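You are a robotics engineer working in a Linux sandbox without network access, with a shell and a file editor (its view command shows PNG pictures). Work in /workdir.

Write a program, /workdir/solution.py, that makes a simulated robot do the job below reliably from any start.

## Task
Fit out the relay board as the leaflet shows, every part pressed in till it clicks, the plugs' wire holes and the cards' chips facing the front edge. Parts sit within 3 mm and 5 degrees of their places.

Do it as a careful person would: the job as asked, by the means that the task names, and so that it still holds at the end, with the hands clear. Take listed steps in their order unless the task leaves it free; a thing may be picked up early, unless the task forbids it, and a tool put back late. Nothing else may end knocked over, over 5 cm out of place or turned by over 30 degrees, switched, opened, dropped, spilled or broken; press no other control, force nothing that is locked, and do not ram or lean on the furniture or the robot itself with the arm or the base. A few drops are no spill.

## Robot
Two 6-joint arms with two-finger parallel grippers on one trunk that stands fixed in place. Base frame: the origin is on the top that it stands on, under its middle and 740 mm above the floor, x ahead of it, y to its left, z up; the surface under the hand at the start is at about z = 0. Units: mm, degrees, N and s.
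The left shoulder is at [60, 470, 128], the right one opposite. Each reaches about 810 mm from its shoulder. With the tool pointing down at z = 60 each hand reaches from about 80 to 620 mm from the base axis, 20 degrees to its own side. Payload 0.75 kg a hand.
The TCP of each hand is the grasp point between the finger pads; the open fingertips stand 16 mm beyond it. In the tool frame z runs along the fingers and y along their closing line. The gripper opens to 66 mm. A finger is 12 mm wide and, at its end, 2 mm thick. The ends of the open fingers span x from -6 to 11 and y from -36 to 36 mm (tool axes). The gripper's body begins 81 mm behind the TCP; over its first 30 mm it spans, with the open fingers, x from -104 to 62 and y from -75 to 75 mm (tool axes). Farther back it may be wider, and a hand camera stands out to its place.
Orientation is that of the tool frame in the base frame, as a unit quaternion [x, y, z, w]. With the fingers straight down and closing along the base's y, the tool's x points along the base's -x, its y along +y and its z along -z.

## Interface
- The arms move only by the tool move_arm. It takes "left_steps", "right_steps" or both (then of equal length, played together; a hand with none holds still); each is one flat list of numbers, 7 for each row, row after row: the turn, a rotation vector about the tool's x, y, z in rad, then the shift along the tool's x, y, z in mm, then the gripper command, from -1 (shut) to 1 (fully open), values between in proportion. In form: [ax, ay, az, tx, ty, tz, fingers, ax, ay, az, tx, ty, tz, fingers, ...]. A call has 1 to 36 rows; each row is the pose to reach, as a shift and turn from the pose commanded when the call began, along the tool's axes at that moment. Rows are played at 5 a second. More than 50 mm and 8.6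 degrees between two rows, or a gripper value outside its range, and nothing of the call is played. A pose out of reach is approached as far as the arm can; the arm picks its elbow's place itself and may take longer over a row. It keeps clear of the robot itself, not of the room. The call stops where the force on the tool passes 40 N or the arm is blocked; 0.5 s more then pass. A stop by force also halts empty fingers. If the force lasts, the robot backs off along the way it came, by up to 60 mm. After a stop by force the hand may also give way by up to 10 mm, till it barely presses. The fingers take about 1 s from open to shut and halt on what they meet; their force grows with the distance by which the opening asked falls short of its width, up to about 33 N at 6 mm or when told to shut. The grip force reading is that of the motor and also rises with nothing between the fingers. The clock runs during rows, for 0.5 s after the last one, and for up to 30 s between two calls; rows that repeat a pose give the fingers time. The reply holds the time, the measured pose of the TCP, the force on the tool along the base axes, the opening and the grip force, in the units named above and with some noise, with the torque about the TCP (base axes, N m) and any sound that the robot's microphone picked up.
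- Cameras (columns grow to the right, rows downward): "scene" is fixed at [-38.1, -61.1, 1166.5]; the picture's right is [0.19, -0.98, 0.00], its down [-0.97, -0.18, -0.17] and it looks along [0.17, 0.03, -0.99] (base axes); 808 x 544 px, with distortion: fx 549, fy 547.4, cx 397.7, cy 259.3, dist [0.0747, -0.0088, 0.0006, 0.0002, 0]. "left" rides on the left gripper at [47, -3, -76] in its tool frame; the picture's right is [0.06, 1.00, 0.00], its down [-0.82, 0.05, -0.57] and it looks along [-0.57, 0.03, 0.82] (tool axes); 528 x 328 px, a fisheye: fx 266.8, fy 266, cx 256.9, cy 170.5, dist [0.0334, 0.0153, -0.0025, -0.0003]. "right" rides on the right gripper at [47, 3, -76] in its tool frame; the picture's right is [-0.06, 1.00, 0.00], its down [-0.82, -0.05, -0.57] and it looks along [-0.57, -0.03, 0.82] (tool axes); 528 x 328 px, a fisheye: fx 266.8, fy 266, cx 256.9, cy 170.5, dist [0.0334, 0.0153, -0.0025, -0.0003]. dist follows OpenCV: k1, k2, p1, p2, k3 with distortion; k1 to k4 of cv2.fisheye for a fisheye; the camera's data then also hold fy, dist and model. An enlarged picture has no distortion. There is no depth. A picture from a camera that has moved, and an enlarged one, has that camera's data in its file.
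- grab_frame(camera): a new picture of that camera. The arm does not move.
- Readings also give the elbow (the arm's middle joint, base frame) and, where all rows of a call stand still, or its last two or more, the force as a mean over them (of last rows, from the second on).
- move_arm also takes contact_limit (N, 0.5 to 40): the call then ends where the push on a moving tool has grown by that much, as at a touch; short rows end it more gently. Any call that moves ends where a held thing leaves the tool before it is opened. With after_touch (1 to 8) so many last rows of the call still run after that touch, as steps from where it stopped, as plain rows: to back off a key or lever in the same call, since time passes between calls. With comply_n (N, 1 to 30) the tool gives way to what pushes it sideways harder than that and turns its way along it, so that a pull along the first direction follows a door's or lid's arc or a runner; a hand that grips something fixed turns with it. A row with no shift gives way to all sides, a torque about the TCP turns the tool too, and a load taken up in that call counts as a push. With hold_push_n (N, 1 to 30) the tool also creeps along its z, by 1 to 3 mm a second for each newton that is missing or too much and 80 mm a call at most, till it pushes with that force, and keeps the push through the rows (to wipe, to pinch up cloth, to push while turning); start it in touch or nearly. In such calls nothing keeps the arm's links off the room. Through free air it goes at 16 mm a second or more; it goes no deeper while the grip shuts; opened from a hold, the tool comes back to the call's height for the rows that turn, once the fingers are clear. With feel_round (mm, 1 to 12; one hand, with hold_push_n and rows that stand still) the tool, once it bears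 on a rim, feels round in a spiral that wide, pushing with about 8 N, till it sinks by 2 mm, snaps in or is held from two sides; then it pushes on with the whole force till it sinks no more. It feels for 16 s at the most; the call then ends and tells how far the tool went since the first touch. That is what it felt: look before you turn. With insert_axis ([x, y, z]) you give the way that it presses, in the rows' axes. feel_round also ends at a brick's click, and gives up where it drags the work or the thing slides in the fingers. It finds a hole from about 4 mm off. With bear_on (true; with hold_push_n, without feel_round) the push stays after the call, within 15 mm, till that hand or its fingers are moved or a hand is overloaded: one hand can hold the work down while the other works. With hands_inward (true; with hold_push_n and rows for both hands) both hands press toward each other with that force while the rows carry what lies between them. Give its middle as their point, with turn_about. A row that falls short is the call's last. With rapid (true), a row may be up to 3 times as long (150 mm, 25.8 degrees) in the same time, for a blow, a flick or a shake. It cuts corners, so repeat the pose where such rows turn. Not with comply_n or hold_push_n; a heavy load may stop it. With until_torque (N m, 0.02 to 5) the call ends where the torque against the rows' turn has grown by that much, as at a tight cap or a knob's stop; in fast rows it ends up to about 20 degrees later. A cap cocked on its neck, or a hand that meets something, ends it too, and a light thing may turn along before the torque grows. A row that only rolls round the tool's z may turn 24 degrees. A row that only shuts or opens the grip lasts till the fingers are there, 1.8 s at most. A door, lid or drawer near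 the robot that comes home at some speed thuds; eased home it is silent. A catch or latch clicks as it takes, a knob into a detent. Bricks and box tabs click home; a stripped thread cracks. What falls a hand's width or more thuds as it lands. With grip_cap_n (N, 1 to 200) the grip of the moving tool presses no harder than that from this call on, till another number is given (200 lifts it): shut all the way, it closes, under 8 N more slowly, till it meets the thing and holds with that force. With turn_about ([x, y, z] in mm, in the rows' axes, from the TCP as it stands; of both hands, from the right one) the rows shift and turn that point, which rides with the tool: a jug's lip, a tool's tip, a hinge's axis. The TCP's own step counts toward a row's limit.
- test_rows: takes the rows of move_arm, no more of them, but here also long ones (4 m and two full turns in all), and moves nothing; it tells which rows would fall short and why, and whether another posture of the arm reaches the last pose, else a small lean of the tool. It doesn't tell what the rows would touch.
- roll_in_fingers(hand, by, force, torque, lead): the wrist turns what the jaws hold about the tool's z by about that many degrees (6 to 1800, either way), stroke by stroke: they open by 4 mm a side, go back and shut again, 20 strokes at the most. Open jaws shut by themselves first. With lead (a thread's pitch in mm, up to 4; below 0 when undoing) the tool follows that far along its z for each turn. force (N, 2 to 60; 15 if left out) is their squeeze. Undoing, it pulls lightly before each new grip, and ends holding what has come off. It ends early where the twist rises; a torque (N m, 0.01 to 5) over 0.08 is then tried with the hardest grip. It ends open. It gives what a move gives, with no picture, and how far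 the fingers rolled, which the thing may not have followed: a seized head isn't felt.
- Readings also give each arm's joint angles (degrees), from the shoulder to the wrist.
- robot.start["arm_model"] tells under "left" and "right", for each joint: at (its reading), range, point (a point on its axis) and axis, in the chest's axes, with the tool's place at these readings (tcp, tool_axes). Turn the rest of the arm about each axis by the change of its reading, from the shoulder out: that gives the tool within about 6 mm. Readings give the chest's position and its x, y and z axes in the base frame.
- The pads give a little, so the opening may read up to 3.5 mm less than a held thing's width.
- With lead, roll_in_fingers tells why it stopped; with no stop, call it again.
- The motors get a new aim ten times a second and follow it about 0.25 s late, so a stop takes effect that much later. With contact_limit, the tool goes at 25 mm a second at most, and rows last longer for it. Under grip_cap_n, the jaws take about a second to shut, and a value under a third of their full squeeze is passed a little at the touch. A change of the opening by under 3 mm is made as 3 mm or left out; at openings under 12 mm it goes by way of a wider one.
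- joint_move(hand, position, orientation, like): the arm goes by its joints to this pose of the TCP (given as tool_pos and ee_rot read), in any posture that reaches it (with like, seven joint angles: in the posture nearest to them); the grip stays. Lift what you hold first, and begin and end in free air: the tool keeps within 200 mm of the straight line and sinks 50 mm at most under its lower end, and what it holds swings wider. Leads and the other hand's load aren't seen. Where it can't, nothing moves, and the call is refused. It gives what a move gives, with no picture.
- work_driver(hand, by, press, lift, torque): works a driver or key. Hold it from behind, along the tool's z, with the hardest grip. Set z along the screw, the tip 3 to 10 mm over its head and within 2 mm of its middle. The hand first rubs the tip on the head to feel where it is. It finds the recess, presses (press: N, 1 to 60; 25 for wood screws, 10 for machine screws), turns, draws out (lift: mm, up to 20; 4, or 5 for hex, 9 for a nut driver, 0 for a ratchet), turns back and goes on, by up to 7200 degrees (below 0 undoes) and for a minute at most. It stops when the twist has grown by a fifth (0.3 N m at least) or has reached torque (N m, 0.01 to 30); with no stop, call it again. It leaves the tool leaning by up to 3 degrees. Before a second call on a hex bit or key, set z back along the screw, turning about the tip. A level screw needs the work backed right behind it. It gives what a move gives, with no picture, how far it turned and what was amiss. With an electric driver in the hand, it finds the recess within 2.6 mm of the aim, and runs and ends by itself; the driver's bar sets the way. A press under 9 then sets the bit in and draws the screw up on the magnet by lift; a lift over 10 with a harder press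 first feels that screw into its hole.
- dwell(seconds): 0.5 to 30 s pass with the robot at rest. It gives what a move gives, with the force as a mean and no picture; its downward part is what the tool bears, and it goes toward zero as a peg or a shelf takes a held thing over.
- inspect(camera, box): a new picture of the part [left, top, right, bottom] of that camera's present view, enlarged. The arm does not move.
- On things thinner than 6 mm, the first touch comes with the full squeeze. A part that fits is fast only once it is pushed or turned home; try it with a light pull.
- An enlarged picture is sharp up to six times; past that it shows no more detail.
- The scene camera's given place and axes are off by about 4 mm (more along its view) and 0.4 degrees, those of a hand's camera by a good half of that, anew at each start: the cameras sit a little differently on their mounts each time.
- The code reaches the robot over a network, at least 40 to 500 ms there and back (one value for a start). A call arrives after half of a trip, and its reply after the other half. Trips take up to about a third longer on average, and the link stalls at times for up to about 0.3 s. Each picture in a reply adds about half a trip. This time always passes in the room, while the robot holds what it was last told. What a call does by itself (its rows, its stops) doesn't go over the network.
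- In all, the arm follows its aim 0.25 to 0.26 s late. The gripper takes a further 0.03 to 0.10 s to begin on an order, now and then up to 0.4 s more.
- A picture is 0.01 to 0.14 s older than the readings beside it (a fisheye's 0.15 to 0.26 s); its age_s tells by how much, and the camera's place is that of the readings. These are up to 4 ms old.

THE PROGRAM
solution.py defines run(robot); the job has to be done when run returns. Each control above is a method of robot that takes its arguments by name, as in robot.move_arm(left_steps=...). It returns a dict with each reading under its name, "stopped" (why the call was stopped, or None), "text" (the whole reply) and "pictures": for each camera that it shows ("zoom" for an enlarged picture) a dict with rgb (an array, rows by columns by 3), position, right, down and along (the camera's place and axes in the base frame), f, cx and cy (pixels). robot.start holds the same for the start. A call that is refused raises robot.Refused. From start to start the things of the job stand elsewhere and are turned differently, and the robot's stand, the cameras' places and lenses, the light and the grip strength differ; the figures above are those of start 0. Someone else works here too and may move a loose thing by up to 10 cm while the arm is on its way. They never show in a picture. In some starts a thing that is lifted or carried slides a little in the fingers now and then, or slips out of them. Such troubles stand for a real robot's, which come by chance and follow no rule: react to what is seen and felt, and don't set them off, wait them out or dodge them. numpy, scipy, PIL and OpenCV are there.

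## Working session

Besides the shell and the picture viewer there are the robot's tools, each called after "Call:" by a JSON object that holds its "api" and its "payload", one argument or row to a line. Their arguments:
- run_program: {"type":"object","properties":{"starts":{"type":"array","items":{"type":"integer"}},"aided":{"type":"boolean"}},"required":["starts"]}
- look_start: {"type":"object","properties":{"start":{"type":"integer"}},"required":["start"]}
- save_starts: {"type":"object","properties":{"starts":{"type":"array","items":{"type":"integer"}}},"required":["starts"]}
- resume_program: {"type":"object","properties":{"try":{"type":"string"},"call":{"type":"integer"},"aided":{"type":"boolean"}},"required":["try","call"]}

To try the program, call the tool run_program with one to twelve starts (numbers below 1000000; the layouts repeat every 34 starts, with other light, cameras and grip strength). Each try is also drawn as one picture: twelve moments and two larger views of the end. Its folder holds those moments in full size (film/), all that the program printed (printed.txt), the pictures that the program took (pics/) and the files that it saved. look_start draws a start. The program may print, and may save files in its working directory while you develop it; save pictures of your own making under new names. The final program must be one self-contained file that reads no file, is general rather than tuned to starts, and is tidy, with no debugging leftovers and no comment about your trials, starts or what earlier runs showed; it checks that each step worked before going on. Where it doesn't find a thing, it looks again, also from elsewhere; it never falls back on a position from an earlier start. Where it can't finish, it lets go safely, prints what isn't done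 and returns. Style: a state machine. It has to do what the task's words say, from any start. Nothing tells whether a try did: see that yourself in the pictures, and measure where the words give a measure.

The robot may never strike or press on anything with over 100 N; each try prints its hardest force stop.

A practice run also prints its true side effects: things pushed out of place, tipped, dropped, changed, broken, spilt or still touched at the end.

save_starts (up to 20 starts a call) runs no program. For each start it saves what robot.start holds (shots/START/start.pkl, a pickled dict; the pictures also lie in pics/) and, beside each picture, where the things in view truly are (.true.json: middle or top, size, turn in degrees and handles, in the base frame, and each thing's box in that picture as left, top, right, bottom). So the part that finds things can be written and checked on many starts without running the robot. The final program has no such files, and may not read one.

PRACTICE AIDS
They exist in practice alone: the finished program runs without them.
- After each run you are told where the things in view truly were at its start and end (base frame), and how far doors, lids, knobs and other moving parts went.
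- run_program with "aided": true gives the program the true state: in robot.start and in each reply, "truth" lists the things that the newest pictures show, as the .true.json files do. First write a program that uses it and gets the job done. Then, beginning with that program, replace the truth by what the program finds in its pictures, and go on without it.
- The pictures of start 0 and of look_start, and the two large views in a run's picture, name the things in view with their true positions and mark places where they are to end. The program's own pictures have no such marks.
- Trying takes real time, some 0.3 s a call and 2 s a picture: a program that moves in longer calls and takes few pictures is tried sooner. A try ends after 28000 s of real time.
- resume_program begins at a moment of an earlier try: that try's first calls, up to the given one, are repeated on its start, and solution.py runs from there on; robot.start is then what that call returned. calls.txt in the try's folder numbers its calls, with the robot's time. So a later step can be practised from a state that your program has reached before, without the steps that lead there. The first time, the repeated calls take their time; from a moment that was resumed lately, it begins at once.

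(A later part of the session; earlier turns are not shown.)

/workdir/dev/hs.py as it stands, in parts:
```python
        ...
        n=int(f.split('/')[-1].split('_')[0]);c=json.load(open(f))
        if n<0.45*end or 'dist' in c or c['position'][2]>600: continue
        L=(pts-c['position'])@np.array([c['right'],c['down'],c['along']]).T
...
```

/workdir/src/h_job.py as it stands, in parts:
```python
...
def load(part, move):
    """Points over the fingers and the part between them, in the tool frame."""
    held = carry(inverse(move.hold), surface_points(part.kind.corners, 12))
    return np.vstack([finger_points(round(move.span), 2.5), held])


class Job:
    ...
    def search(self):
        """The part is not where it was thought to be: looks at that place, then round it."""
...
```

View /workdir/tmp/seqA.png

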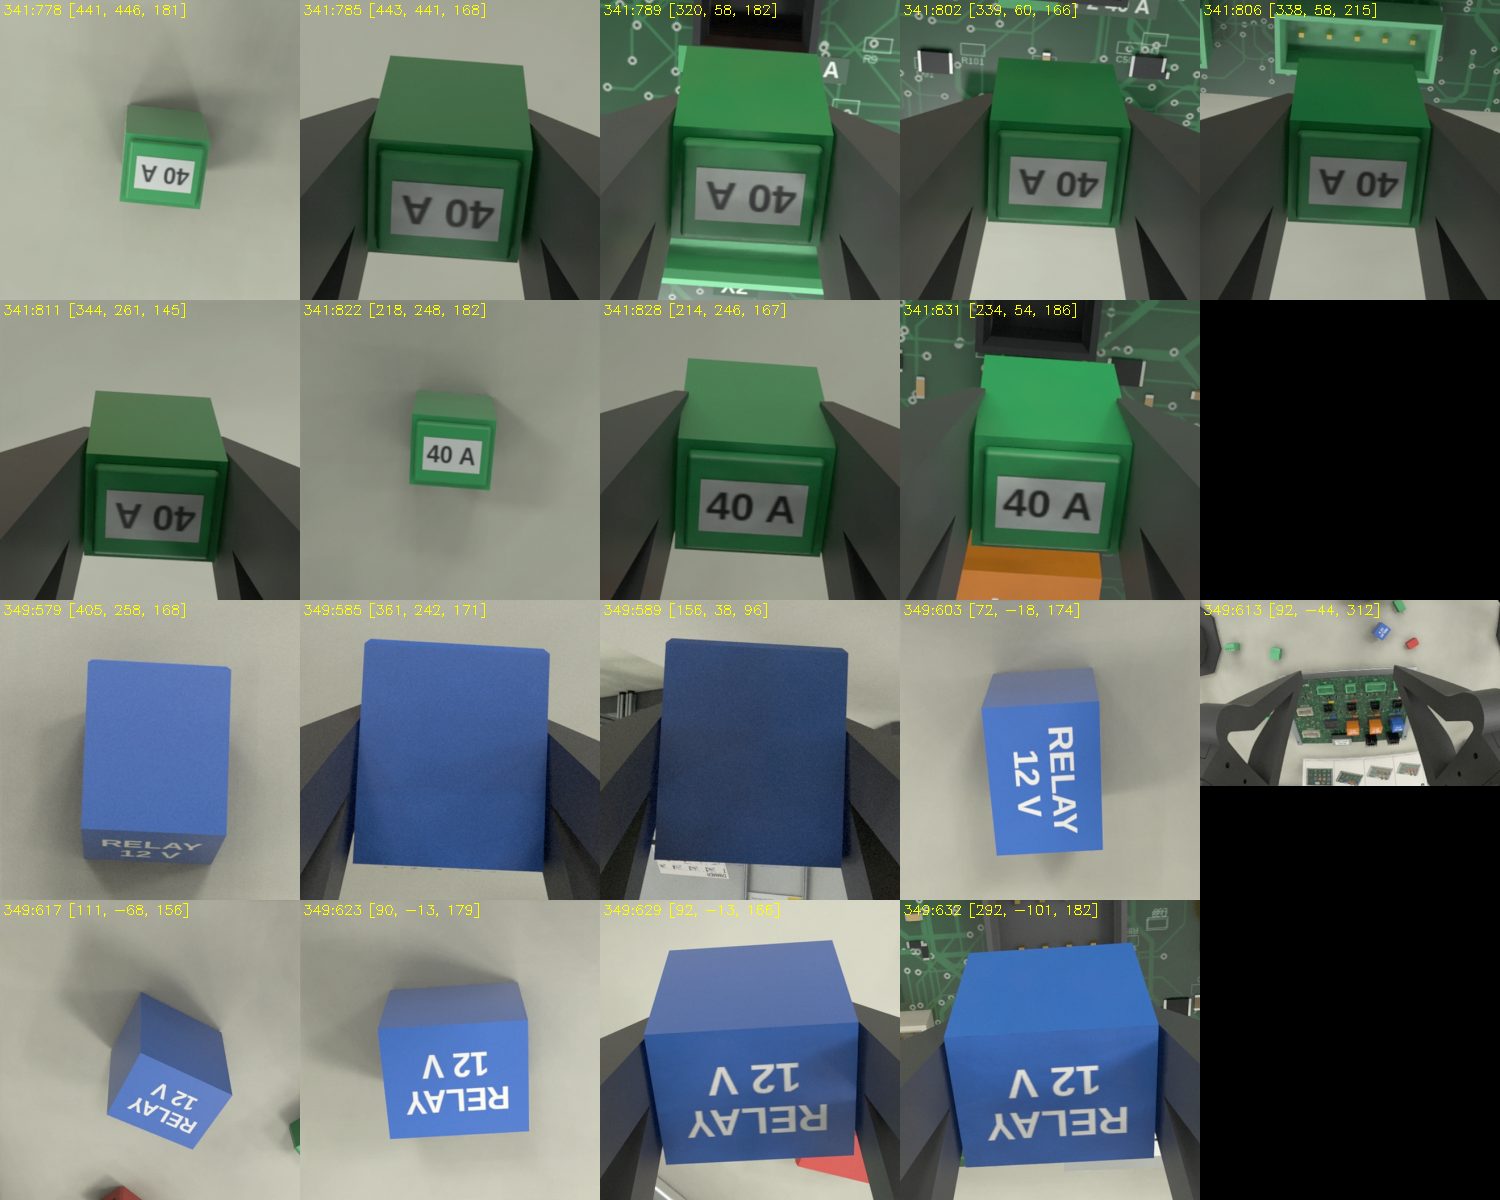

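View /workdir/tmp/seqB.png

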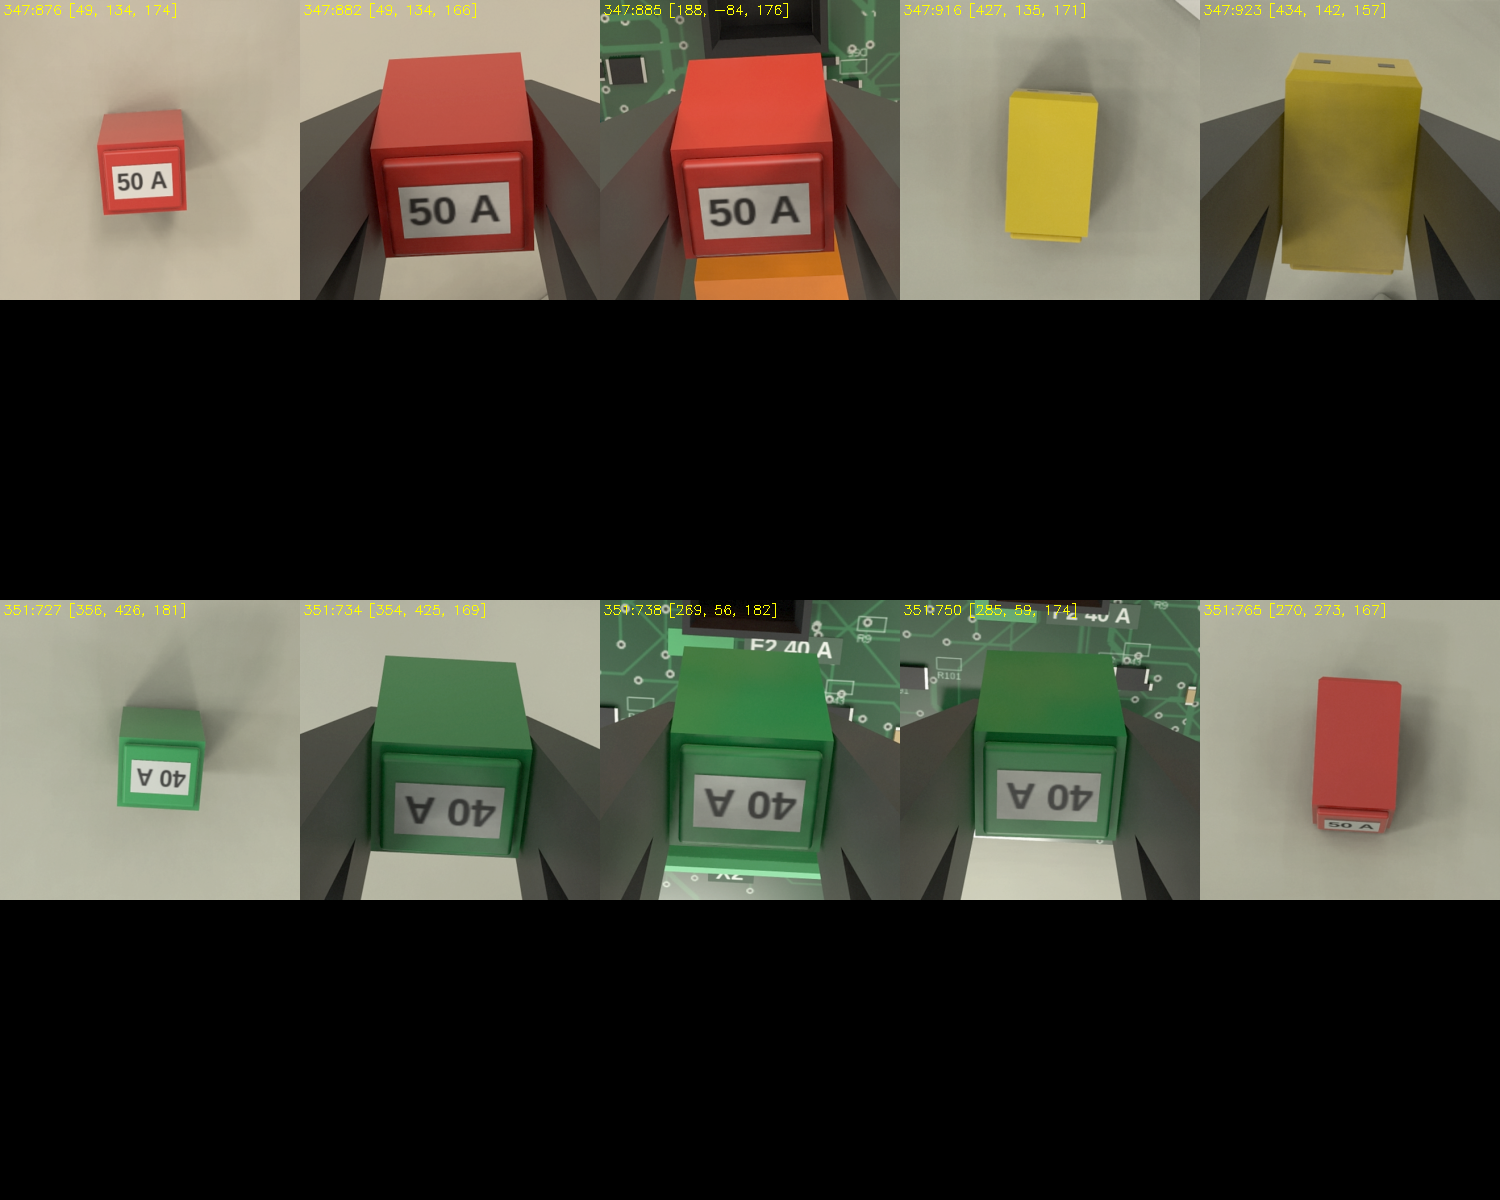

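Call:
{"api": "run_program", "payload": {
  "starts": [352,353,354,355,356,357,358,359,360,361,362,363]
}}

```text
start 352: the program ran to its end; ended at 2024 s after 1428 calls; force stops 0; side effects: none; picture: runs/026_start352/film.png
truly, at the start (base frame, mm): blue relay middle [313.0, 312.0, 11.0], turned 23.0 degrees; orange relay middle [259.0, 384.0, 11.0], turned 21.0 degrees; orange relay middle [395.0, 369.0, 17.0], turned -121.0 degrees; blue relay middle [214.0, 522.0, 11.0], turned -95.0 degrees; pink fuse middle [373.0, 317.0, 7.0], turned 143.0 degrees; green fuse middle [108.0, 130.0, 7.0], turned -86.0 degrees; red fuse middle [214.0, 324.0, 7.0], turned 74.0 degrees; yellow fuse middle [276.0, 497.0, 7.0], turned -113.0 degrees; three-way terminal plug middle [146.0, -149.0, 13.0], turned -85.0 degrees; five-way terminal plug middle [160.0, -344.0, 9.0], turned 102.0 degrees; two-way terminal plug middle [226.0, -156.0, 13.0], turned -82.0 degrees; four-way terminal plug middle [211.0, -271.0, 13.0], turned -129.0 degrees; green control card middle [314.0, -150.0, 23.0], turned -86.0 degrees; blue network card middle [162.0, -203.0, 23.0], turned -101.0 degrees; silver converter middle [97.0, -267.0, 10.0], turned 82.0 degrees; heat sink middle [131.0, 263.0, 12.0], turned -65.0 degrees
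truly, at the end (base frame, mm): blue relay middle [332.0, 216.0, 43.0], turned 90.0 degrees; orange relay middle [332.0, 106.0, 43.0], turned 90.0 degrees; orange relay middle [332.0, 161.0, 43.0], turned 90.0 degrees; blue relay middle [332.0, 51.0, 43.0], turned 90.0 degrees; pink fuse middle [282.0, 216.0, 39.0], turned 89.0 degrees; green fuse middle [282.0, 161.0, 39.0], turned 90.0 degrees; red fuse middle [282.0, 106.0, 39.0], turned 90.0 degrees; yellow fuse middle [282.0, 51.0, 39.0], turned 90.0 degrees; three-way terminal plug middle [232.0, 216.0, 38.0], turned -90.0 degrees; five-way terminal plug middle [232.0, 161.0, 38.0], turned -90.0 degrees; two-way terminal plug middle [232.0, 106.0, 38.0], turned -89.0 degrees; four-way terminal plug middle [232.0, 51.0, 38.0], turned -90.0 degrees; green control card middle [363.0, -8.0, 49.0], turned -90.0 degrees; blue network card middle [288.0, -8.0, 49.0], turned -90.0 degrees; silver converter middle [383.0, 75.0, 35.0], turned -90.0 degrees; heat sink middle [383.0, 212.0, 41.0], turned 90.0 degrees
All parts are in.

start 353: the program ran to its end; ended at 1866 s after 1292 calls; force stops 0; side effects: none; picture: runs/026_start353/film.png
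truly, at the start (base frame, mm): blue relay middle [242.0, 356.0, 17.0], turned -80.0 degrees; orange relay middle [220.0, 415.0, 17.0], turned -113.0 degrees; orange relay middle [282.0, 425.0, 17.0], turned -70.0 degrees; blue relay middle [289.0, 489.0, 11.0], turned 49.0 degrees; pink fuse middle [206.0, 486.0, 7.0], turned -72.0 degrees; green fuse middle [484.0, 475.0, 7.0], turned 113.0 degrees; red fuse middle [367.0, 352.0, 7.0], turned 95.0 degrees; yellow fuse middle [138.0, -11.0, 7.0], turned -51.0 degrees; three-way terminal plug middle [248.0, -157.0, 13.0], turned -82.0 degrees; five-way terminal plug middle [153.0, -316.0, 9.0], turned -113.0 degrees; two-way terminal plug middle [295.0, -161.0, 8.0], turned 96.0 degrees; four-way terminal plug middle [145.0, -196.0, 13.0], turned -98.0 degrees; green control card middle [338.0, -136.0, 23.0], turned -106.0 degrees; blue network card middle [348.0, -201.0, 23.0], turned -90.0 degrees; silver converter middle [148.0, 156.0, 10.0], turned 18.0 degrees; heat sink middle [187.0, 283.0, 12.0], turned -57.0 degrees
truly, at the end (base frame, mm): blue relay middle [332.0, 216.0, 43.0], turned -90.0 degrees; orange relay middle [332.0, 106.0, 43.0], turned 90.0 degrees; orange relay middle [332.0, 161.0, 43.0], turned -90.0 degrees; blue relay middle [332.0, 51.0, 43.0], turned 90.0 degrees; pink fuse middle [282.0, 216.0, 39.0], turned 90.0 degrees; green fuse middle [282.0, 161.0, 39.0], turned 90.0 degrees; red fuse middle [282.0, 106.0, 39.0], turned 90.0 degrees; yellow fuse middle [282.0, 51.0, 39.0], turned 90.0 degrees; three-way terminal plug middle [232.0, 216.0, 38.0], turned -90.0 degrees; five-way terminal plug middle [232.0, 161.0, 38.0], turned -90.0 degrees; two-way terminal plug middle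 [232.0, 106.0, 38.0], turned -90.0 degrees; four-way terminal plug middle [232.0, 51.0, 38.0], turned -90.0 degrees; green control card middle [363.0, -8.0, 49.0], turned -90.0 degrees; blue network card middle [288.0, -8.0, 49.0], turned -90.0 degrees; silver converter middle [383.0, 75.0, 35.0], turned -90.0 degrees; heat sink middle [383.0, 212.0, 41.0], turned 90.0 degrees
All parts are in.

start 354: the program ran to its end; ended at 1843 s after 1066 calls; force stops 0; side effects: none; picture: runs/026_start354/film.png
truly, at the start (base frame, mm): blue relay middle [393.0, 215.0, 17.0], turned -80.0 degrees; orange relay middle [160.0, 155.0, 17.0], turned -98.0 degrees; orange relay middle [232.0, 249.0, 17.0], turned -71.0 degrees; blue relay middle [259.0, 301.0, 11.0], turned -84.0 degrees; pink fuse middle [47.0, 355.0, 7.0], turned -86.0 degrees; green fuse middle [245.0, 204.0, 7.0], turned 88.0 degrees; red fuse middle [382.0, 262.0, 7.0], turned -120.0 degrees; yellow fuse middle [168.0, 92.0, 7.0], turned -118.0 degrees; three-way terminal plug middle [328.0, -282.0, 9.0], turned 23.0 degrees; five-way terminal plug middle [145.0, -332.0, 9.0], turned -123.0 degrees; two-way terminal plug middle [224.0, -261.0, 13.0], turned -69.0 degrees; four-way terminal plug middle [151.0, -231.0, 13.0], turned -124.0 degrees; green control card middle [410.0, -244.0, 5.0], turned 100.0 degrees; blue network card middle [321.0, -361.0, 23.0], turned -68.0 degrees; silver converter middle [120.0, -44.0, 10.0], turned 167.0 degrees; heat sink middle [284.0, 433.0, 12.0], turned -20.0 degrees
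truly, at the end (base frame, mm): blue relay middle [332.0, 116.0, 43.0], turned -90.0 degrees; orange relay middle [332.0, 61.0, 43.0], turned -90.0 degrees; orange relay middle [332.0, 6.0, 43.0], turned -90.0 degrees; blue relay middle [332.0, -49.0, 43.0], turned -90.0 degrees; pink fuse middle [282.0, 116.0, 39.0], turned 90.0 degrees; green fuse middle [282.0, 61.0, 39.0], turned 90.0 degrees; red fuse middle [282.0, 6.0, 39.0], turned 90.0 degrees; yellow fuse middle [282.0, -49.0, 39.0], turned 90.0 degrees; three-way terminal plug middle [232.0, 116.0, 38.0], turned -90.0 degrees; five-way terminal plug middle [232.0, 61.0, 38.0], turned -90.0 degrees; two-way terminal plug middle [232.0, 6.0, 38.0], turned -90.0 degrees; four-way terminal plug middle [232.0, -49.0, 38.0], turned -90.0 degrees; green control card middle [363.0, -108.0, 49.0], turned -90.0 degrees; blue network card middle [288.0, -108.0, 49.0], turned -90.0 degrees; silver converter middle [383.0, -25.0, 35.0], turned 90.0 degrees; heat sink middle [383.0, 52.0, 41.0], turned 90.0 degrees
All parts are in.

start 355: the program ran to its end; ended at 1747 s after 1055 calls; force stops 0; side effects: none; picture: runs/026_start355/film.png
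truly, at the start (base frame, mm): blue relay middle [249.0, 113.0, 11.0], turned 14.0 degrees; orange relay middle [233.0, 165.0, 17.0], turned -98.0 degrees; orange relay middle [265.0, 227.0, 11.0], turned -177.0 degrees; blue relay middle [319.0, 409.0, 11.0], turned -153.0 degrees; pink fuse middle [291.0, 168.0, 7.0], turned -68.0 degrees; green fuse middle [181.0, 216.0, 7.0], turned -70.0 degrees; red fuse middle [118.0, 118.0, 7.0], turned -169.0 degrees; yellow fuse middle [347.0, 183.0, 7.0], turned -90.0 degrees; three-way terminal plug middle [143.0, -261.0, 13.0], turned -103.0 degrees; five-way terminal plug middle [177.0, -572.0, 9.0], turned -102.0 degrees; two-way terminal plug middle [233.0, -346.0, 13.0], turned -120.0 degrees; four-way terminal plug middle [89.0, -311.0, 13.0], turned -94.0 degrees; green control card middle [285.0, -366.0, 23.0], turned -72.0 degrees; blue network card middle [353.0, -386.0, 23.0], turned -93.0 degrees; silver converter middle [415.0, -385.0, 10.0], turned 50.0 degrees; heat sink middle [356.0, 232.0, 12.0], turned -128.0 degrees
truly, at the end (base frame, mm): blue relay middle [332.0, 16.0, 43.0], turned 90.0 degrees; orange relay middle [332.0, -39.0, 43.0], turned 90.0 degrees; orange relay middle [332.0, -94.0, 43.0], turned 90.0 degrees; blue relay middle [332.0, -149.0, 43.0], turned 90.0 degrees; pink fuse middle [282.0, 16.0, 39.0], turned 90.0 degrees; green fuse middle [282.0, -39.0, 39.0], turned -89.0 degrees; red fuse middle [282.0, -94.0, 39.0], turned 90.0 degrees; yellow fuse middle [282.0, -149.0, 39.0], turned 90.0 degrees; three-way terminal plug middle [232.0, 16.0, 38.0], turned -90.0 degrees; five-way terminal plug middle [232.0, -39.0, 38.0], turned -90.0 degrees; two-way terminal plug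 middle [232.0, -94.0, 38.0], turned -90.0 degrees; four-way terminal plug middle [232.0, -149.0, 38.0], turned -90.0 degrees; green control card middle [363.0, -208.0, 49.0], turned -90.0 degrees; blue network card middle [288.0, -208.0, 49.0], turned -90.0 degrees; silver converter middle [383.0, -125.0, 35.0], turned -90.0 degrees; heat sink middle [383.0, 12.0, 41.0], turned 90.0 degrees
All parts are in.

start 356: the program ran to its end; ended at 1597 s after 1117 calls; force stops 0; side effects: none; picture: runs/026_start356/film.png
truly, at the start (base frame, mm): blue relay middle [299.0, 217.0, 11.0], turned 92.0 degrees; orange relay middle [285.0, 277.0, 11.0], turned 53.0 degrees; orange relay middle [269.0, 346.0, 17.0], turned -79.0 degrees; blue relay middle [259.0, 483.0, 11.0], turned 167.0 degrees; pink fuse middle [189.0, 219.0, 7.0], turned -79.0 degrees; green fuse middle [106.0, 87.0, 7.0], turned -172.0 degrees; red fuse middle [456.0, 384.0, 7.0], turned -107.0 degrees; yellow fuse middle [364.0, 289.0, 7.0], turned 166.0 degrees; three-way terminal plug middle [260.0, -207.0, 9.0], turned 82.0 degrees; five-way terminal plug middle [255.0, -469.0, 9.0], turned -108.0 degrees; two-way terminal plug middle [206.0, -210.0, 13.0], turned -54.0 degrees; four-way terminal plug middle [115.0, -256.0, 13.0], turned -125.0 degrees; green control card middle [319.0, -202.0, 5.0], turned 109.0 degrees; blue network card middle [404.0, -347.0, 23.0], turned -93.0 degrees; silver converter middle [346.0, -266.0, 10.0], turned 175.0 degrees; heat sink middle [148.0, -33.0, 12.0], turned 24.0 degrees
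truly, at the end (base frame, mm): blue relay middle [332.0, 116.0, 43.0], turned 90.0 degrees; orange relay middle [332.0, 6.0, 43.0], turned 90.0 degrees; orange relay middle [332.0, 61.0, 43.0], turned -90.0 degrees; blue relay middle [332.0, -49.0, 43.0], turned -90.0 degrees; pink fuse middle [282.0, 116.0, 39.0], turned 91.0 degrees; green fuse middle [282.0, 61.0, 39.0], turned 90.0 degrees; red fuse middle [282.0, 6.0, 39.0], turned 90.0 degrees; yellow fuse middle [282.0, -49.0, 39.0], turned -90.0 degrees; three-way terminal plug middle [232.0, 116.0, 38.0], turned -90.0 degrees; five-way terminal plug middle [232.0, 61.0, 38.0], turned -90.0 degrees; two-way terminal plug middle [232.0, 6.0, 38.0], turned -90.0 degrees; four-way terminal plug middle [232.0, -49.0, 38.0], turned -90.0 degrees; green control card middle [363.0, -108.0, 49.0], turned -90.0 degrees; blue network card middle [288.0, -108.0, 49.0], turned -90.0 degrees; silver converter middle [383.0, -25.0, 35.0], turned -90.0 degrees; heat sink middle [383.0, 112.0, 41.0], turned 90.0 degrees
All parts are in.

start 357: the program ran to its end; ended at 1744 s after 1051 calls; force stops 0; side effects: none; picture: runs/026_start357/film.png
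truly, at the start (base frame, mm): blue relay middle [239.0, 344.0, 17.0], turned -101.0 degrees; orange relay middle [369.0, 359.0, 17.0], turned -64.0 degrees; orange relay middle [166.0, 328.0, 11.0], turned 118.0 degrees; blue relay middle [408.0, 439.0, 17.0], turned -88.0 degrees; pink fuse middle [315.0, 292.0, 7.0], turned 143.0 degrees; green fuse middle [102.0, 240.0, 7.0], turned 40.0 degrees; red fuse middle [173.0, 258.0, 7.0], turned -5.0 degrees; yellow fuse middle [169.0, 202.0, 7.0], turned -166.0 degrees; three-way terminal plug middle [147.0, -81.0, 13.0], turned -49.0 degrees; five-way terminal plug middle [204.0, -403.0, 9.0], turned -97.0 degrees; two-way terminal plug middle [92.0, 26.0, 13.0], turned -67.0 degrees; four-way terminal plug middle [253.0, -223.0, 13.0], turned -137.0 degrees; green control card middle [274.0, -137.0, 5.0], turned -112.0 degrees; blue network card middle [319.0, -241.0, 23.0], turned -68.0 degrees; silver converter middle [111.0, -225.0, 10.0], turned -135.0 degrees; heat sink middle [159.0, 119.0, 12.0], turned 120.0 degrees
truly, at the end (base frame, mm): blue relay middle [332.0, 216.0, 43.0], turned 90.0 degrees; orange relay middle [332.0, 161.0, 43.0], turned -90.0 degrees; orange relay middle [332.0, 106.0, 43.0], turned 90.0 degrees; blue relay middle [332.0, 51.0, 43.0], turned -90.0 degrees; pink fuse middle [282.0, 216.0, 39.0], turned 89.0 degrees; green fuse middle [282.0, 161.0, 39.0], turned 90.0 degrees; red fuse middle [282.0, 106.0, 39.0], turned 90.0 degrees; yellow fuse middle [282.0, 51.0, 39.0], turned 90.0 degrees; three-way terminal plug middle [232.0, 216.0, 38.0], turned -90.0 degrees; five-way terminal plug middle [232.0, 161.0, 38.0], turned -90.0 degrees; two-way terminal plug middle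 [232.0, 106.0, 38.0], turned -90.0 degrees; four-way terminal plug middle [232.0, 51.0, 38.0], turned -90.0 degrees; green control card middle [363.0, -8.0, 49.0], turned -90.0 degrees; blue network card middle [288.0, -8.0, 49.0], turned -90.0 degrees; silver converter middle [383.0, 75.0, 35.0], turned 90.0 degrees; heat sink middle [383.0, 212.0, 41.0], turned 90.0 degrees
All parts are in.

start 358: the program ran to its end; ended at 1780 s after 1172 calls; force stops 0; side effects: none; picture: runs/026_start358/film.png
truly, at the start (base frame, mm): blue relay middle [237.0, 315.0, 17.0], turned -82.0 degrees; orange relay middle [278.0, 369.0, 11.0], turned 30.0 degrees; orange relay middle [368.0, 339.0, 17.0], turned -99.0 degrees; blue relay middle [197.0, 529.0, 11.0], turned -159.0 degrees; pink fuse middle [385.0, 534.0, 7.0], turned -95.0 degrees; green fuse middle [34.0, 321.0, 7.0], turned 34.0 degrees; red fuse middle [449.0, 540.0, 7.0], turned -23.0 degrees; yellow fuse middle [134.0, 232.0, 7.0], turned -49.0 degrees; three-way terminal plug middle [116.0, -13.0, 9.0], turned -124.0 degrees; five-way terminal plug middle [135.0, -280.0, 9.0], turned -113.0 degrees; two-way terminal plug middle [293.0, -163.0, 8.0], turned 112.0 degrees; four-way terminal plug middle [312.0, -214.0, 13.0], turned -138.0 degrees; green control card middle [292.0, -98.0, 5.0], turned -150.0 degrees; blue network card middle [406.0, -110.0, 23.0], turned -86.0 degrees; silver converter middle [111.0, 132.0, 10.0], turned 57.0 degrees; heat sink middle [221.0, 588.0, 12.0], turned -152.0 degrees
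truly, at the end (base frame, mm): blue relay middle [332.0, 216.0, 43.0], turned -90.0 degrees; orange relay middle [332.0, 106.0, 43.0], turned 90.0 degrees; orange relay middle [332.0, 161.0, 43.0], turned 90.0 degrees; blue relay middle [332.0, 51.0, 43.0], turned 90.0 degrees; pink fuse middle [282.0, 216.0, 39.0], turned 90.0 degrees; green fuse middle [282.0, 161.0, 39.0], turned 90.0 degrees; red fuse middle [282.0, 106.0, 39.0], turned 89.0 degrees; yellow fuse middle [282.0, 51.0, 39.0], turned 90.0 degrees; three-way terminal plug middle [232.0, 216.0, 38.0], turned -90.0 degrees; five-way terminal plug middle [232.0, 161.0, 38.0], turned -90.0 degrees; two-way terminal plug middle [232.0, 106.0, 38.0], turned -90.0 degrees; four-way terminal plug middle [232.0, 51.0, 38.0], turned -90.0 degrees; green control card middle [363.0, -8.0, 49.0], turned -90.0 degrees; blue network card middle [288.0, -8.0, 49.0], turned -90.0 degrees; silver converter middle [383.0, 75.0, 35.0], turned -90.0 degrees; heat sink middle [383.0, 152.0, 41.0], turned 90.0 degrees
All parts are in.

start 359: the program ran to its end; ended at 1876 s after 1304 calls; force stops 0; side effects: none; picture: runs/026_start359/film.png
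truly, at the start (base frame, mm): blue relay middle [266.0, 313.0, 11.0], turned -39.0 degrees; orange relay middle [402.0, 346.0, 11.0], turned -11.0 degrees; orange relay middle [262.0, 487.0, 17.0], turned -98.0 degrees; blue relay middle [415.0, 605.0, 11.0], turned 59.0 degrees; pink fuse middle [285.0, 559.0, 7.0], turned 62.0 degrees; green fuse middle [160.0, 194.0, 7.0], turned 148.0 degrees; red fuse middle [248.0, 434.0, 7.0], turned 79.0 degrees; yellow fuse middle [407.0, 281.0, 7.0], turned -99.0 degrees; three-way terminal plug middle [295.0, -207.0, 13.0], turned -48.0 degrees; five-way terminal plug middle [133.0, -348.0, 9.0], turned -160.0 degrees; two-way terminal plug middle [149.0, -27.0, 8.0], turned -103.0 degrees; four-way terminal plug middle [216.0, -221.0, 13.0], turned -140.0 degrees; green control card middle [303.0, -136.0, 5.0], turned 146.0 degrees; blue network card middle [162.0, -120.0, 23.0], turned -102.0 degrees; silver converter middle [459.0, 41.0, 10.0], turned 45.0 degrees; heat sink middle [158.0, 75.0, 12.0], turned -44.0 degrees
truly, at the end (base frame, mm): blue relay middle [332.0, 216.0, 43.0], turned 90.0 degrees; orange relay middle [332.0, 106.0, 43.0], turned 90.0 degrees; orange relay middle [332.0, 161.0, 43.0], turned 90.0 degrees; blue relay middle [332.0, 51.0, 43.0], turned 90.0 degrees; pink fuse middle [282.0, 216.0, 39.0], turned 90.0 degrees; green fuse middle [282.0, 161.0, 39.0], turned 90.0 degrees; red fuse middle [282.0, 106.0, 39.0], turned 90.0 degrees; yellow fuse middle [282.0, 51.0, 39.0], turned 90.0 degrees; three-way terminal plug middle [232.0, 216.0, 38.0], turned -90.0 degrees; five-way terminal plug middle [232.0, 161.0, 38.0], turned -90.0 degrees; two-way terminal plug middle [232.0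, 106.0, 38.0], turned -90.0 degrees; four-way terminal plug middle [232.0, 51.0, 38.0], turned -90.0 degrees; green control card middle [363.0, -8.0, 49.0], turned -90.0 degrees; blue network card middle [288.0, -8.0, 49.0], turned -90.0 degrees; silver converter middle [383.0, 75.0, 35.0], turned 90.0 degrees; heat sink middle [383.0, 152.0, 41.0], turned -90.0 degrees
All parts are in.

start 360: the program ran to its end; ended at 1957 s after 1214 calls; force stops 0; side effects: none; picture: runs/026_start360/film.png
truly, at the start (base frame, mm): blue relay middle [281.0, 225.0, 11.0], turned -139.0 degrees; orange relay middle [262.0, 313.0, 11.0], turned 93.0 degrees; orange relay middle [354.0, 442.0, 11.0], turned 83.0 degrees; blue relay middle [212.0, 444.0, 11.0], turned 84.0 degrees; pink fuse middle [455.0, 154.0, 7.0], turned -91.0 degrees; green fuse middle [428.0, 314.0, 7.0], turned 16.0 degrees; red fuse middle [232.0, 381.0, 7.0], turned -149.0 degrees; yellow fuse middle [312.0, 360.0, 7.0], turned -108.0 degrees; three-way terminal plug middle [180.0, -284.0, 13.0], turned -90.0 degrees; five-way terminal plug middle [302.0, -456.0, 9.0], turned -151.0 degrees; two-way terminal plug middle [117.0, -136.0, 13.0], turned -67.0 degrees; four-way terminal plug middle [244.0, -378.0, 9.0], turned 141.0 degrees; green control card middle [285.0, -228.0, 23.0], turned -99.0 degrees; blue network card middle [397.0, -302.0, 23.0], turned -47.0 degrees; silver converter middle [336.0, -294.0, 10.0], turned 73.0 degrees; heat sink middle [179.0, 274.0, 12.0], turned 88.0 degrees
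truly, at the end (base frame, mm): blue relay middle [332.0, 116.0, 43.0], turned 90.0 degrees; orange relay middle [332.0, 61.0, 43.0], turned 90.0 degrees; orange relay middle [332.0, 6.0, 43.0], turned 90.0 degrees; blue relay middle [332.0, -49.0, 43.0], turned -90.0 degrees; pink fuse middle [282.0, 116.0, 39.0], turned 90.0 degrees; green fuse middle [282.0, 61.0, 39.0], turned 90.0 degrees; red fuse middle [282.0, 6.0, 39.0], turned 90.0 degrees; yellow fuse middle [282.0, -49.0, 39.0], turned -90.0 degrees; three-way terminal plug middle [232.0, 116.0, 38.0], turned -90.0 degrees; five-way terminal plug middle [232.0, 61.0, 38.0], turned -90.0 degrees; two-way terminal plug middle [232.0, 6.0, 38.0], turned -90.0 degrees; four-way terminal plug middle [232.0, -49.0, 38.0], turned -90.0 degrees; green control card middle [363.0, -108.0, 49.0], turned -90.0 degrees; blue network card middle [288.0, -108.0, 49.0], turned -90.0 degrees; silver converter middle [383.0, -25.0, 35.0], turned 90.0 degrees; heat sink middle [383.0, 112.0, 41.0], turned 90.0 degrees
All parts are in.

start 361: the program ran to its end; ended at 1828 s after 1179 calls; force stops 1, the hardest at 45 N; side effects: none; picture: runs/026_start361/film.png
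truly, at the start (base frame, mm): blue relay middle [202.0, 116.0, 17.0], turned -76.0 degrees; orange relay middle [272.0, 134.0, 17.0], turned -81.0 degrees; orange relay middle [170.0, 283.0, 11.0], turned -6.0 degrees; blue relay middle [233.0, 231.0, 17.0], turned -109.0 degrees; pink fuse middle [204.0, 425.0, 7.0], turned -85.0 degrees; green fuse middle [347.0, 170.0, 7.0], turned -133.0 degrees; red fuse middle [366.0, 232.0, 7.0], turned 36.0 degrees; yellow fuse middle [495.0, 156.0, 7.0], turned -2.0 degrees; three-way terminal plug middle [125.0, -325.0, 13.0], turned -101.0 degrees; five-way terminal plug middle [180.0, -602.0, 9.0], turned 43.0 degrees; two-way terminal plug middle [232.0, -366.0, 13.0], turned -97.0 degrees; four-way terminal plug middle [297.0, -328.0, 9.0], turned 96.0 degrees; green control card middle [130.0, -257.0, 5.0], turned -64.0 degrees; blue network card middle [293.0, -431.0, 23.0], turned -56.0 degrees; silver converter middle [373.0, -395.0, 10.0], turned 45.0 degrees; heat sink middle [439.0, -18.0, 12.0], turned -22.0 degrees
truly, at the end (base frame, mm): blue relay middle [332.0, 16.0, 43.0], turned -90.0 degrees; orange relay middle [332.0, -39.0, 43.0], turned 90.0 degrees; orange relay middle [332.0, -94.0, 43.0], turned 90.0 degrees; blue relay middle [332.0, -149.0, 43.0], turned 90.0 degrees; pink fuse middle [282.0, 16.0, 39.0], turned 90.0 degrees; green fuse middle [282.0, -39.0, 39.0], turned -90.0 degrees; red fuse middle [282.0, -94.0, 39.0], turned 91.0 degrees; yellow fuse middle [282.0, -149.0, 39.0], turned 90.0 degrees; three-way terminal plug middle [232.0, 16.0, 38.0], turned -90.0 degrees; five-way terminal plug middle [232.0, -39.0, 38.0], turned -90.0 degrees; two-way terminal plug middle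 [232.0, -94.0, 38.0], turned -90.0 degrees; four-way terminal plug middle [232.0, -149.0, 38.0], turned -90.0 degrees; green control card middle [363.0, -208.0, 49.0], turned -90.0 degrees; blue network card middle [288.0, -208.0, 49.0], turned -90.0 degrees; silver converter middle [383.0, -125.0, 35.0], turned -90.0 degrees; heat sink middle [383.0, 12.0, 41.0], turned 90.0 degrees
All parts are in.

start 362: the program ran to its end; ended at 2201 s after 1489 calls; force stops 0; side effects: none; picture: runs/026_start362/film.png
truly, at the start (base frame, mm): blue relay middle [393.0, 152.0, 17.0], turned -50.0 degrees; orange relay middle [283.0, 171.0, 17.0], turned -109.0 degrees; orange relay middle [232.0, 240.0, 17.0], turned -83.0 degrees; blue relay middle [276.0, 322.0, 11.0], turned -8.0 degrees; pink fuse middle [349.0, 93.0, 7.0], turned -134.0 degrees; green fuse middle [148.0, -111.0, 7.0], turned 8.0 degrees; red fuse middle [435.0, 347.0, 7.0], turned 176.0 degrees; yellow fuse middle [439.0, 186.0, 7.0], turned 29.0 degrees; three-way terminal plug middle [254.0, -389.0, 13.0], turned -103.0 degrees; five-way terminal plug middle [316.0, -539.0, 9.0], turned 62.0 degrees; two-way terminal plug middle [194.0, -366.0, 8.0], turned -29.0 degrees; four-way terminal plug middle [246.0, -464.0, 9.0], turned -172.0 degrees; green control card middle [297.0, -312.0, 5.0], turned -55.0 degrees; blue network card middle [388.0, -317.0, 23.0], turned -55.0 degrees; silver converter middle [2.0, -222.0, 10.0], turned -132.0 degrees; heat sink middle [163.0, 104.0, 12.0], turned 13.0 degrees
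truly, at the end (base frame, mm): blue relay middle [332.0, 16.0, 43.0], turned -90.0 degrees; orange relay middle [332.0, -39.0, 43.0], turned 90.0 degrees; orange relay middle [332.0, -94.0, 43.0], turned -90.0 degrees; blue relay middle [332.0, -149.0, 43.0], turned 90.0 degrees; pink fuse middle [282.0, 16.0, 39.0], turned 90.0 degrees; green fuse middle [282.0, -39.0, 39.0], turned 90.0 degrees; red fuse middle [282.0, -94.0, 39.0], turned 90.0 degrees; yellow fuse middle [282.0, -149.0, 39.0], turned 90.0 degrees; three-way terminal plug middle [232.0, 16.0, 38.0], turned -90.0 degrees; five-way terminal plug middle [232.0, -39.0, 38.0], turned -90.0 degrees; two-way terminal plug middle [232.0, -94.0, 38.0], turned -90.0 degrees; four-way terminal plug middle [232.0, -149.0, 38.0], turned -90.0 degrees; green control card middle [363.0, -208.0, 49.0], turned -90.0 degrees; blue network card middle [288.0, -208.0, 49.0], turned -90.0 degrees; silver converter middle [383.0, -125.0, 35.0], turned 90.0 degrees; heat sink middle [383.0, 12.0, 41.0], turned 90.0 degrees
All parts are in.

start 363: the program ran to its end; ended at 1374 s after 1006 calls; force stops 0; side effects: none; picture: runs/026_start363/film.png
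truly, at the start (base frame, mm): blue relay middle [230.0, 201.0, 17.0], turned -86.0 degrees; orange relay middle [314.0, 286.0, 17.0], turned -70.0 degrees; orange relay middle [278.0, 336.0, 17.0], turned -111.0 degrees; blue relay middle [221.0, 387.0, 11.0], turned 14.0 degrees; pink fuse middle [215.0, 281.0, 7.0], turned 14.0 degrees; green fuse middle [119.0, 12.0, 7.0], turned -156.0 degrees; red fuse middle [326.0, 204.0, 7.0], turned 99.0 degrees; yellow fuse middle [438.0, 191.0, 7.0], turned -114.0 degrees; three-way terminal plug middle [135.0, -205.0, 13.0], turned -111.0 degrees; five-way terminal plug middle [282.0, -378.0, 9.0], turned 105.0 degrees; two-way terminal plug middle [91.0, -115.0, 13.0], turned -72.0 degrees; four-way terminal plug middle [99.0, -318.0, 13.0], turned -133.0 degrees; green control card middle [270.0, -273.0, 23.0], turned -64.0 degrees; blue network card middle [373.0, -231.0, 23.0], turned -111.0 degrees; silver converter middle [399.0, -419.0, 10.0], turned 109.0 degrees; heat sink middle [463.0, 361.0, 12.0], turned -94.0 degrees
truly, at the end (base frame, mm): blue relay middle [332.0, 116.0, 43.0], turned -90.0 degrees; orange relay middle [332.0, 61.0, 43.0], turned -90.0 degrees; orange relay middle [332.0, 6.0, 43.0], turned 90.0 degrees; blue relay middle [332.0, -49.0, 43.0], turned 90.0 degrees; pink fuse middle [282.0, 116.0, 39.0], turned 90.0 degrees; green fuse middle [282.0, 61.0, 39.0], turned 90.0 degrees; red fuse middle [282.0, 6.0, 39.0], turned 90.0 degrees; yellow fuse middle [282.0, -49.0, 39.0], turned 89.0 degrees; three-way terminal plug middle [232.0, 116.0, 38.0], turned -90.0 degrees; five-way terminal plug middle [232.0, 61.0, 38.0], turned -89.0 degrees; two-way terminal plug middle [232.0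, 6.0, 38.0], turned -90.0 degrees; four-way terminal plug middle [232.0, -49.0, 38.0], turned -90.0 degrees; green control card middle [363.0, -108.0, 49.0], turned -90.0 degrees; blue network card middle [288.0, -108.0, 49.0], turned -90.0 degrees; silver converter middle [383.0, -25.0, 35.0], turned -89.0 degrees; heat sink middle [383.0, 52.0, 41.0], turned 90.0 degrees
All parts are in.
```

```bash
cd /workdir; cat > dev/chk.py <<'E'
import glob,sys,re,cv2,numpy as np
run=sys.argv[1];tiles=[]
code={'move_arm':'m','inspect':'i','test_rows':'t','grab_frame':'G','joint_move':'J'}
for d in sorted(glob.glob(f'runs/{run}_start*')):
    s=d.split('start')[1]
    L=[l.split() for l in open(d+'/calls.txt') if l[0].isdigit()];seq=''.join(code[l[3]] for l in L)
    J=[i for i,c in enumerate(seq) if c=='J' and i>5]
    print(s,len(J),'lateG',[i+1 for i,c in enumerate(seq) if c=='G' and i>J[0]],'extra',[l for l in L if len(l)>4][:3])
    for a,i in zip([0]+J,J):
        if not re.search(r'mi+tm+i+m{7,}$',seq[:i]) or i-a<18: print('    ',i+1,L[i][1],seq[max(0,i-30):i+1],seq[i+1:i+12])
    I=cv2.imread(sorted(glob.glob(d+'/film/11_*'))[0])
    hsv=cv2.cvtColor(I,cv2.COLOR_BGR2HSV);m=((hsv[...,0]>45)&(hsv[...,0]<85)&(hsv[...,1]>90)).astype(np.uint8)
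    n,lab,st,cen=cv2.connectedComponentsWithStats(cv2.dilate(m,np.ones((5,5))));k=1+st[1:,4].argmax();u,v=cen[k].astype(int)
    I=cv2.copyMakeBorder(I,90,90,90,90,0);u+=90;v+=90
    t=cv2.resize(I[v-75:v+65,u-85:u+85],None,fx=2.2,fy=2.2,interpolation=cv2.INTER_CUBIC);t=(255*(t/255.)**0.6).astype(np.uint8)
    cv2.putText(t,s,(4,16),0,0.6,(0,0,255),2);tiles.append(t)
tiles+=[tiles[0]*0]*(12-len(tiles))
cv2.imwrite('tmp/ends.png',np.vstack([np.hstack(tiles[i:i+4]) for i in (0,4,8)]))
E
python dev/chk.py 026
```

```text
352 17 lateG [] extra []
353 19 lateG [] extra []
     611 840.6 ttmiimmmmmiitmiimmmmmmmmJtmiimJ iittmmiimmm
354 17 lateG [] extra []
355 18 lateG [388] extra []
     385 585.2 tmiimmmmmmmmmmmmJmtttmiimmmmmmJ tmGtmiimttt
356 17 lateG [] extra []
357 17 lateG [] extra []
358 17 lateG [] extra []
359 17 lateG [] extra []
360 17 lateG [466] extra []
361 18 lateG [621] extra []
     617 953.1 iitmimmmmmmmmmmmmJmtttmmiimmmmJ tmmGtmiimtt
362 20 lateG [617, 618, 1431, 1432] extra []
     364 476.7 mmtttmitmiimtttmiimmmmmiitmiimJ iittmmimmmm
     614 903.3 mmimmmmmmmmmmmmJmtttmiimmmmmmmJ tmGGtmiimtt
     1428 2119.0 mmmmmiitmimmmmmmmmJmtttmiimmmmJ tmGGtmimttt
363 17 lateG [] extra []
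```

View /workdir/tmp/ends.png

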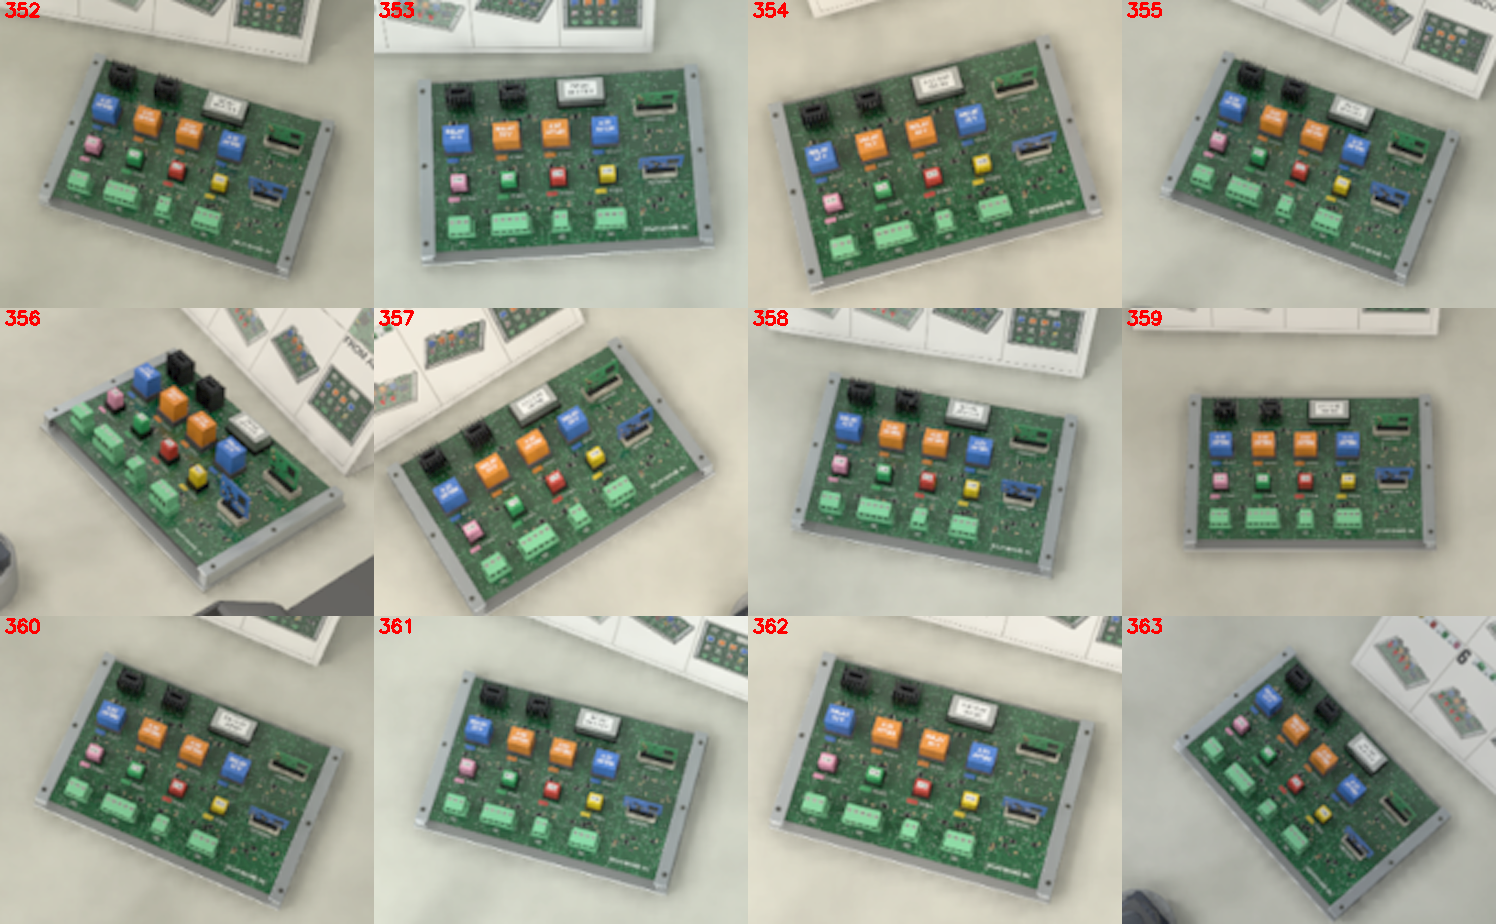

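```bash
cd /workdir; cat > dev/seq.py <<'E'
import glob,sys,json,cv2,numpy as np
rows=[];run=sys.argv[1]
for arg in sys.argv[2:]:
    s,n=map(int,arg.split(':'));d=f'runs/{run}_start{s}'
    L=[l.split() for l in open(d+'/calls.txt') if l[0].isdigit()]
    C=[int(l[0]) for l in L if l[3] in('inspect','grab_frame')]
    P=sorted((int(f.split('/')[-1].split('_')[0]),f) for f in glob.glob(d+'/pics/*.png'));P=[f for k,f in P if k>0]
    sel=list(zip(C,P));sel=[x for x,y in zip(sel,sel[1:]+[(1e9,0)]) if y[0]>x[0]+1]
    sel=[x for x in sel if x[0]<n][-3:]+[x for x in sel if x[0]>=n][:4];T=[]
    for c,f in sel:
        I=cv2.imread(f);k=215/max(I.shape[:2]);I=cv2.resize(I,None,fx=k,fy=k,interpolation=cv2.INTER_AREA);I=(255*(I/255.)**0.7).astype(np.uint8)
        t=np.zeros((215,215,3),np.uint8);t[:I.shape[0],:I.shape[1]]=I
        j=json.load(open(f[:-4]+'.json'));p=np.array(j['position']);h,w=cv2.imread(f).shape[:2]
        r=np.array(j['along'])+np.array(j['right'])*(w/2-j['cx'])/j['f']+np.array(j['down'])*(h/2-j['cy'])/j['f'];p=p+r*(12-p[2])/min(r[2],-.05)
        cv2.putText(t,f'{s}:{c} at {np.round(p[:2]).astype(int).tolist()}',(3,14),0,0.45,(0,0,255),1);T.append(t)
    rows.append(np.hstack(T+[T[0]*0]*(7-len(T))))
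cv2.imwrite('tmp/seqA.png',np.vstack(rows))
E
python dev/seq.py 026 353:606 355:385 360:465 361:617 362:364 362:614 362:1428
```

```text
(no output)
```

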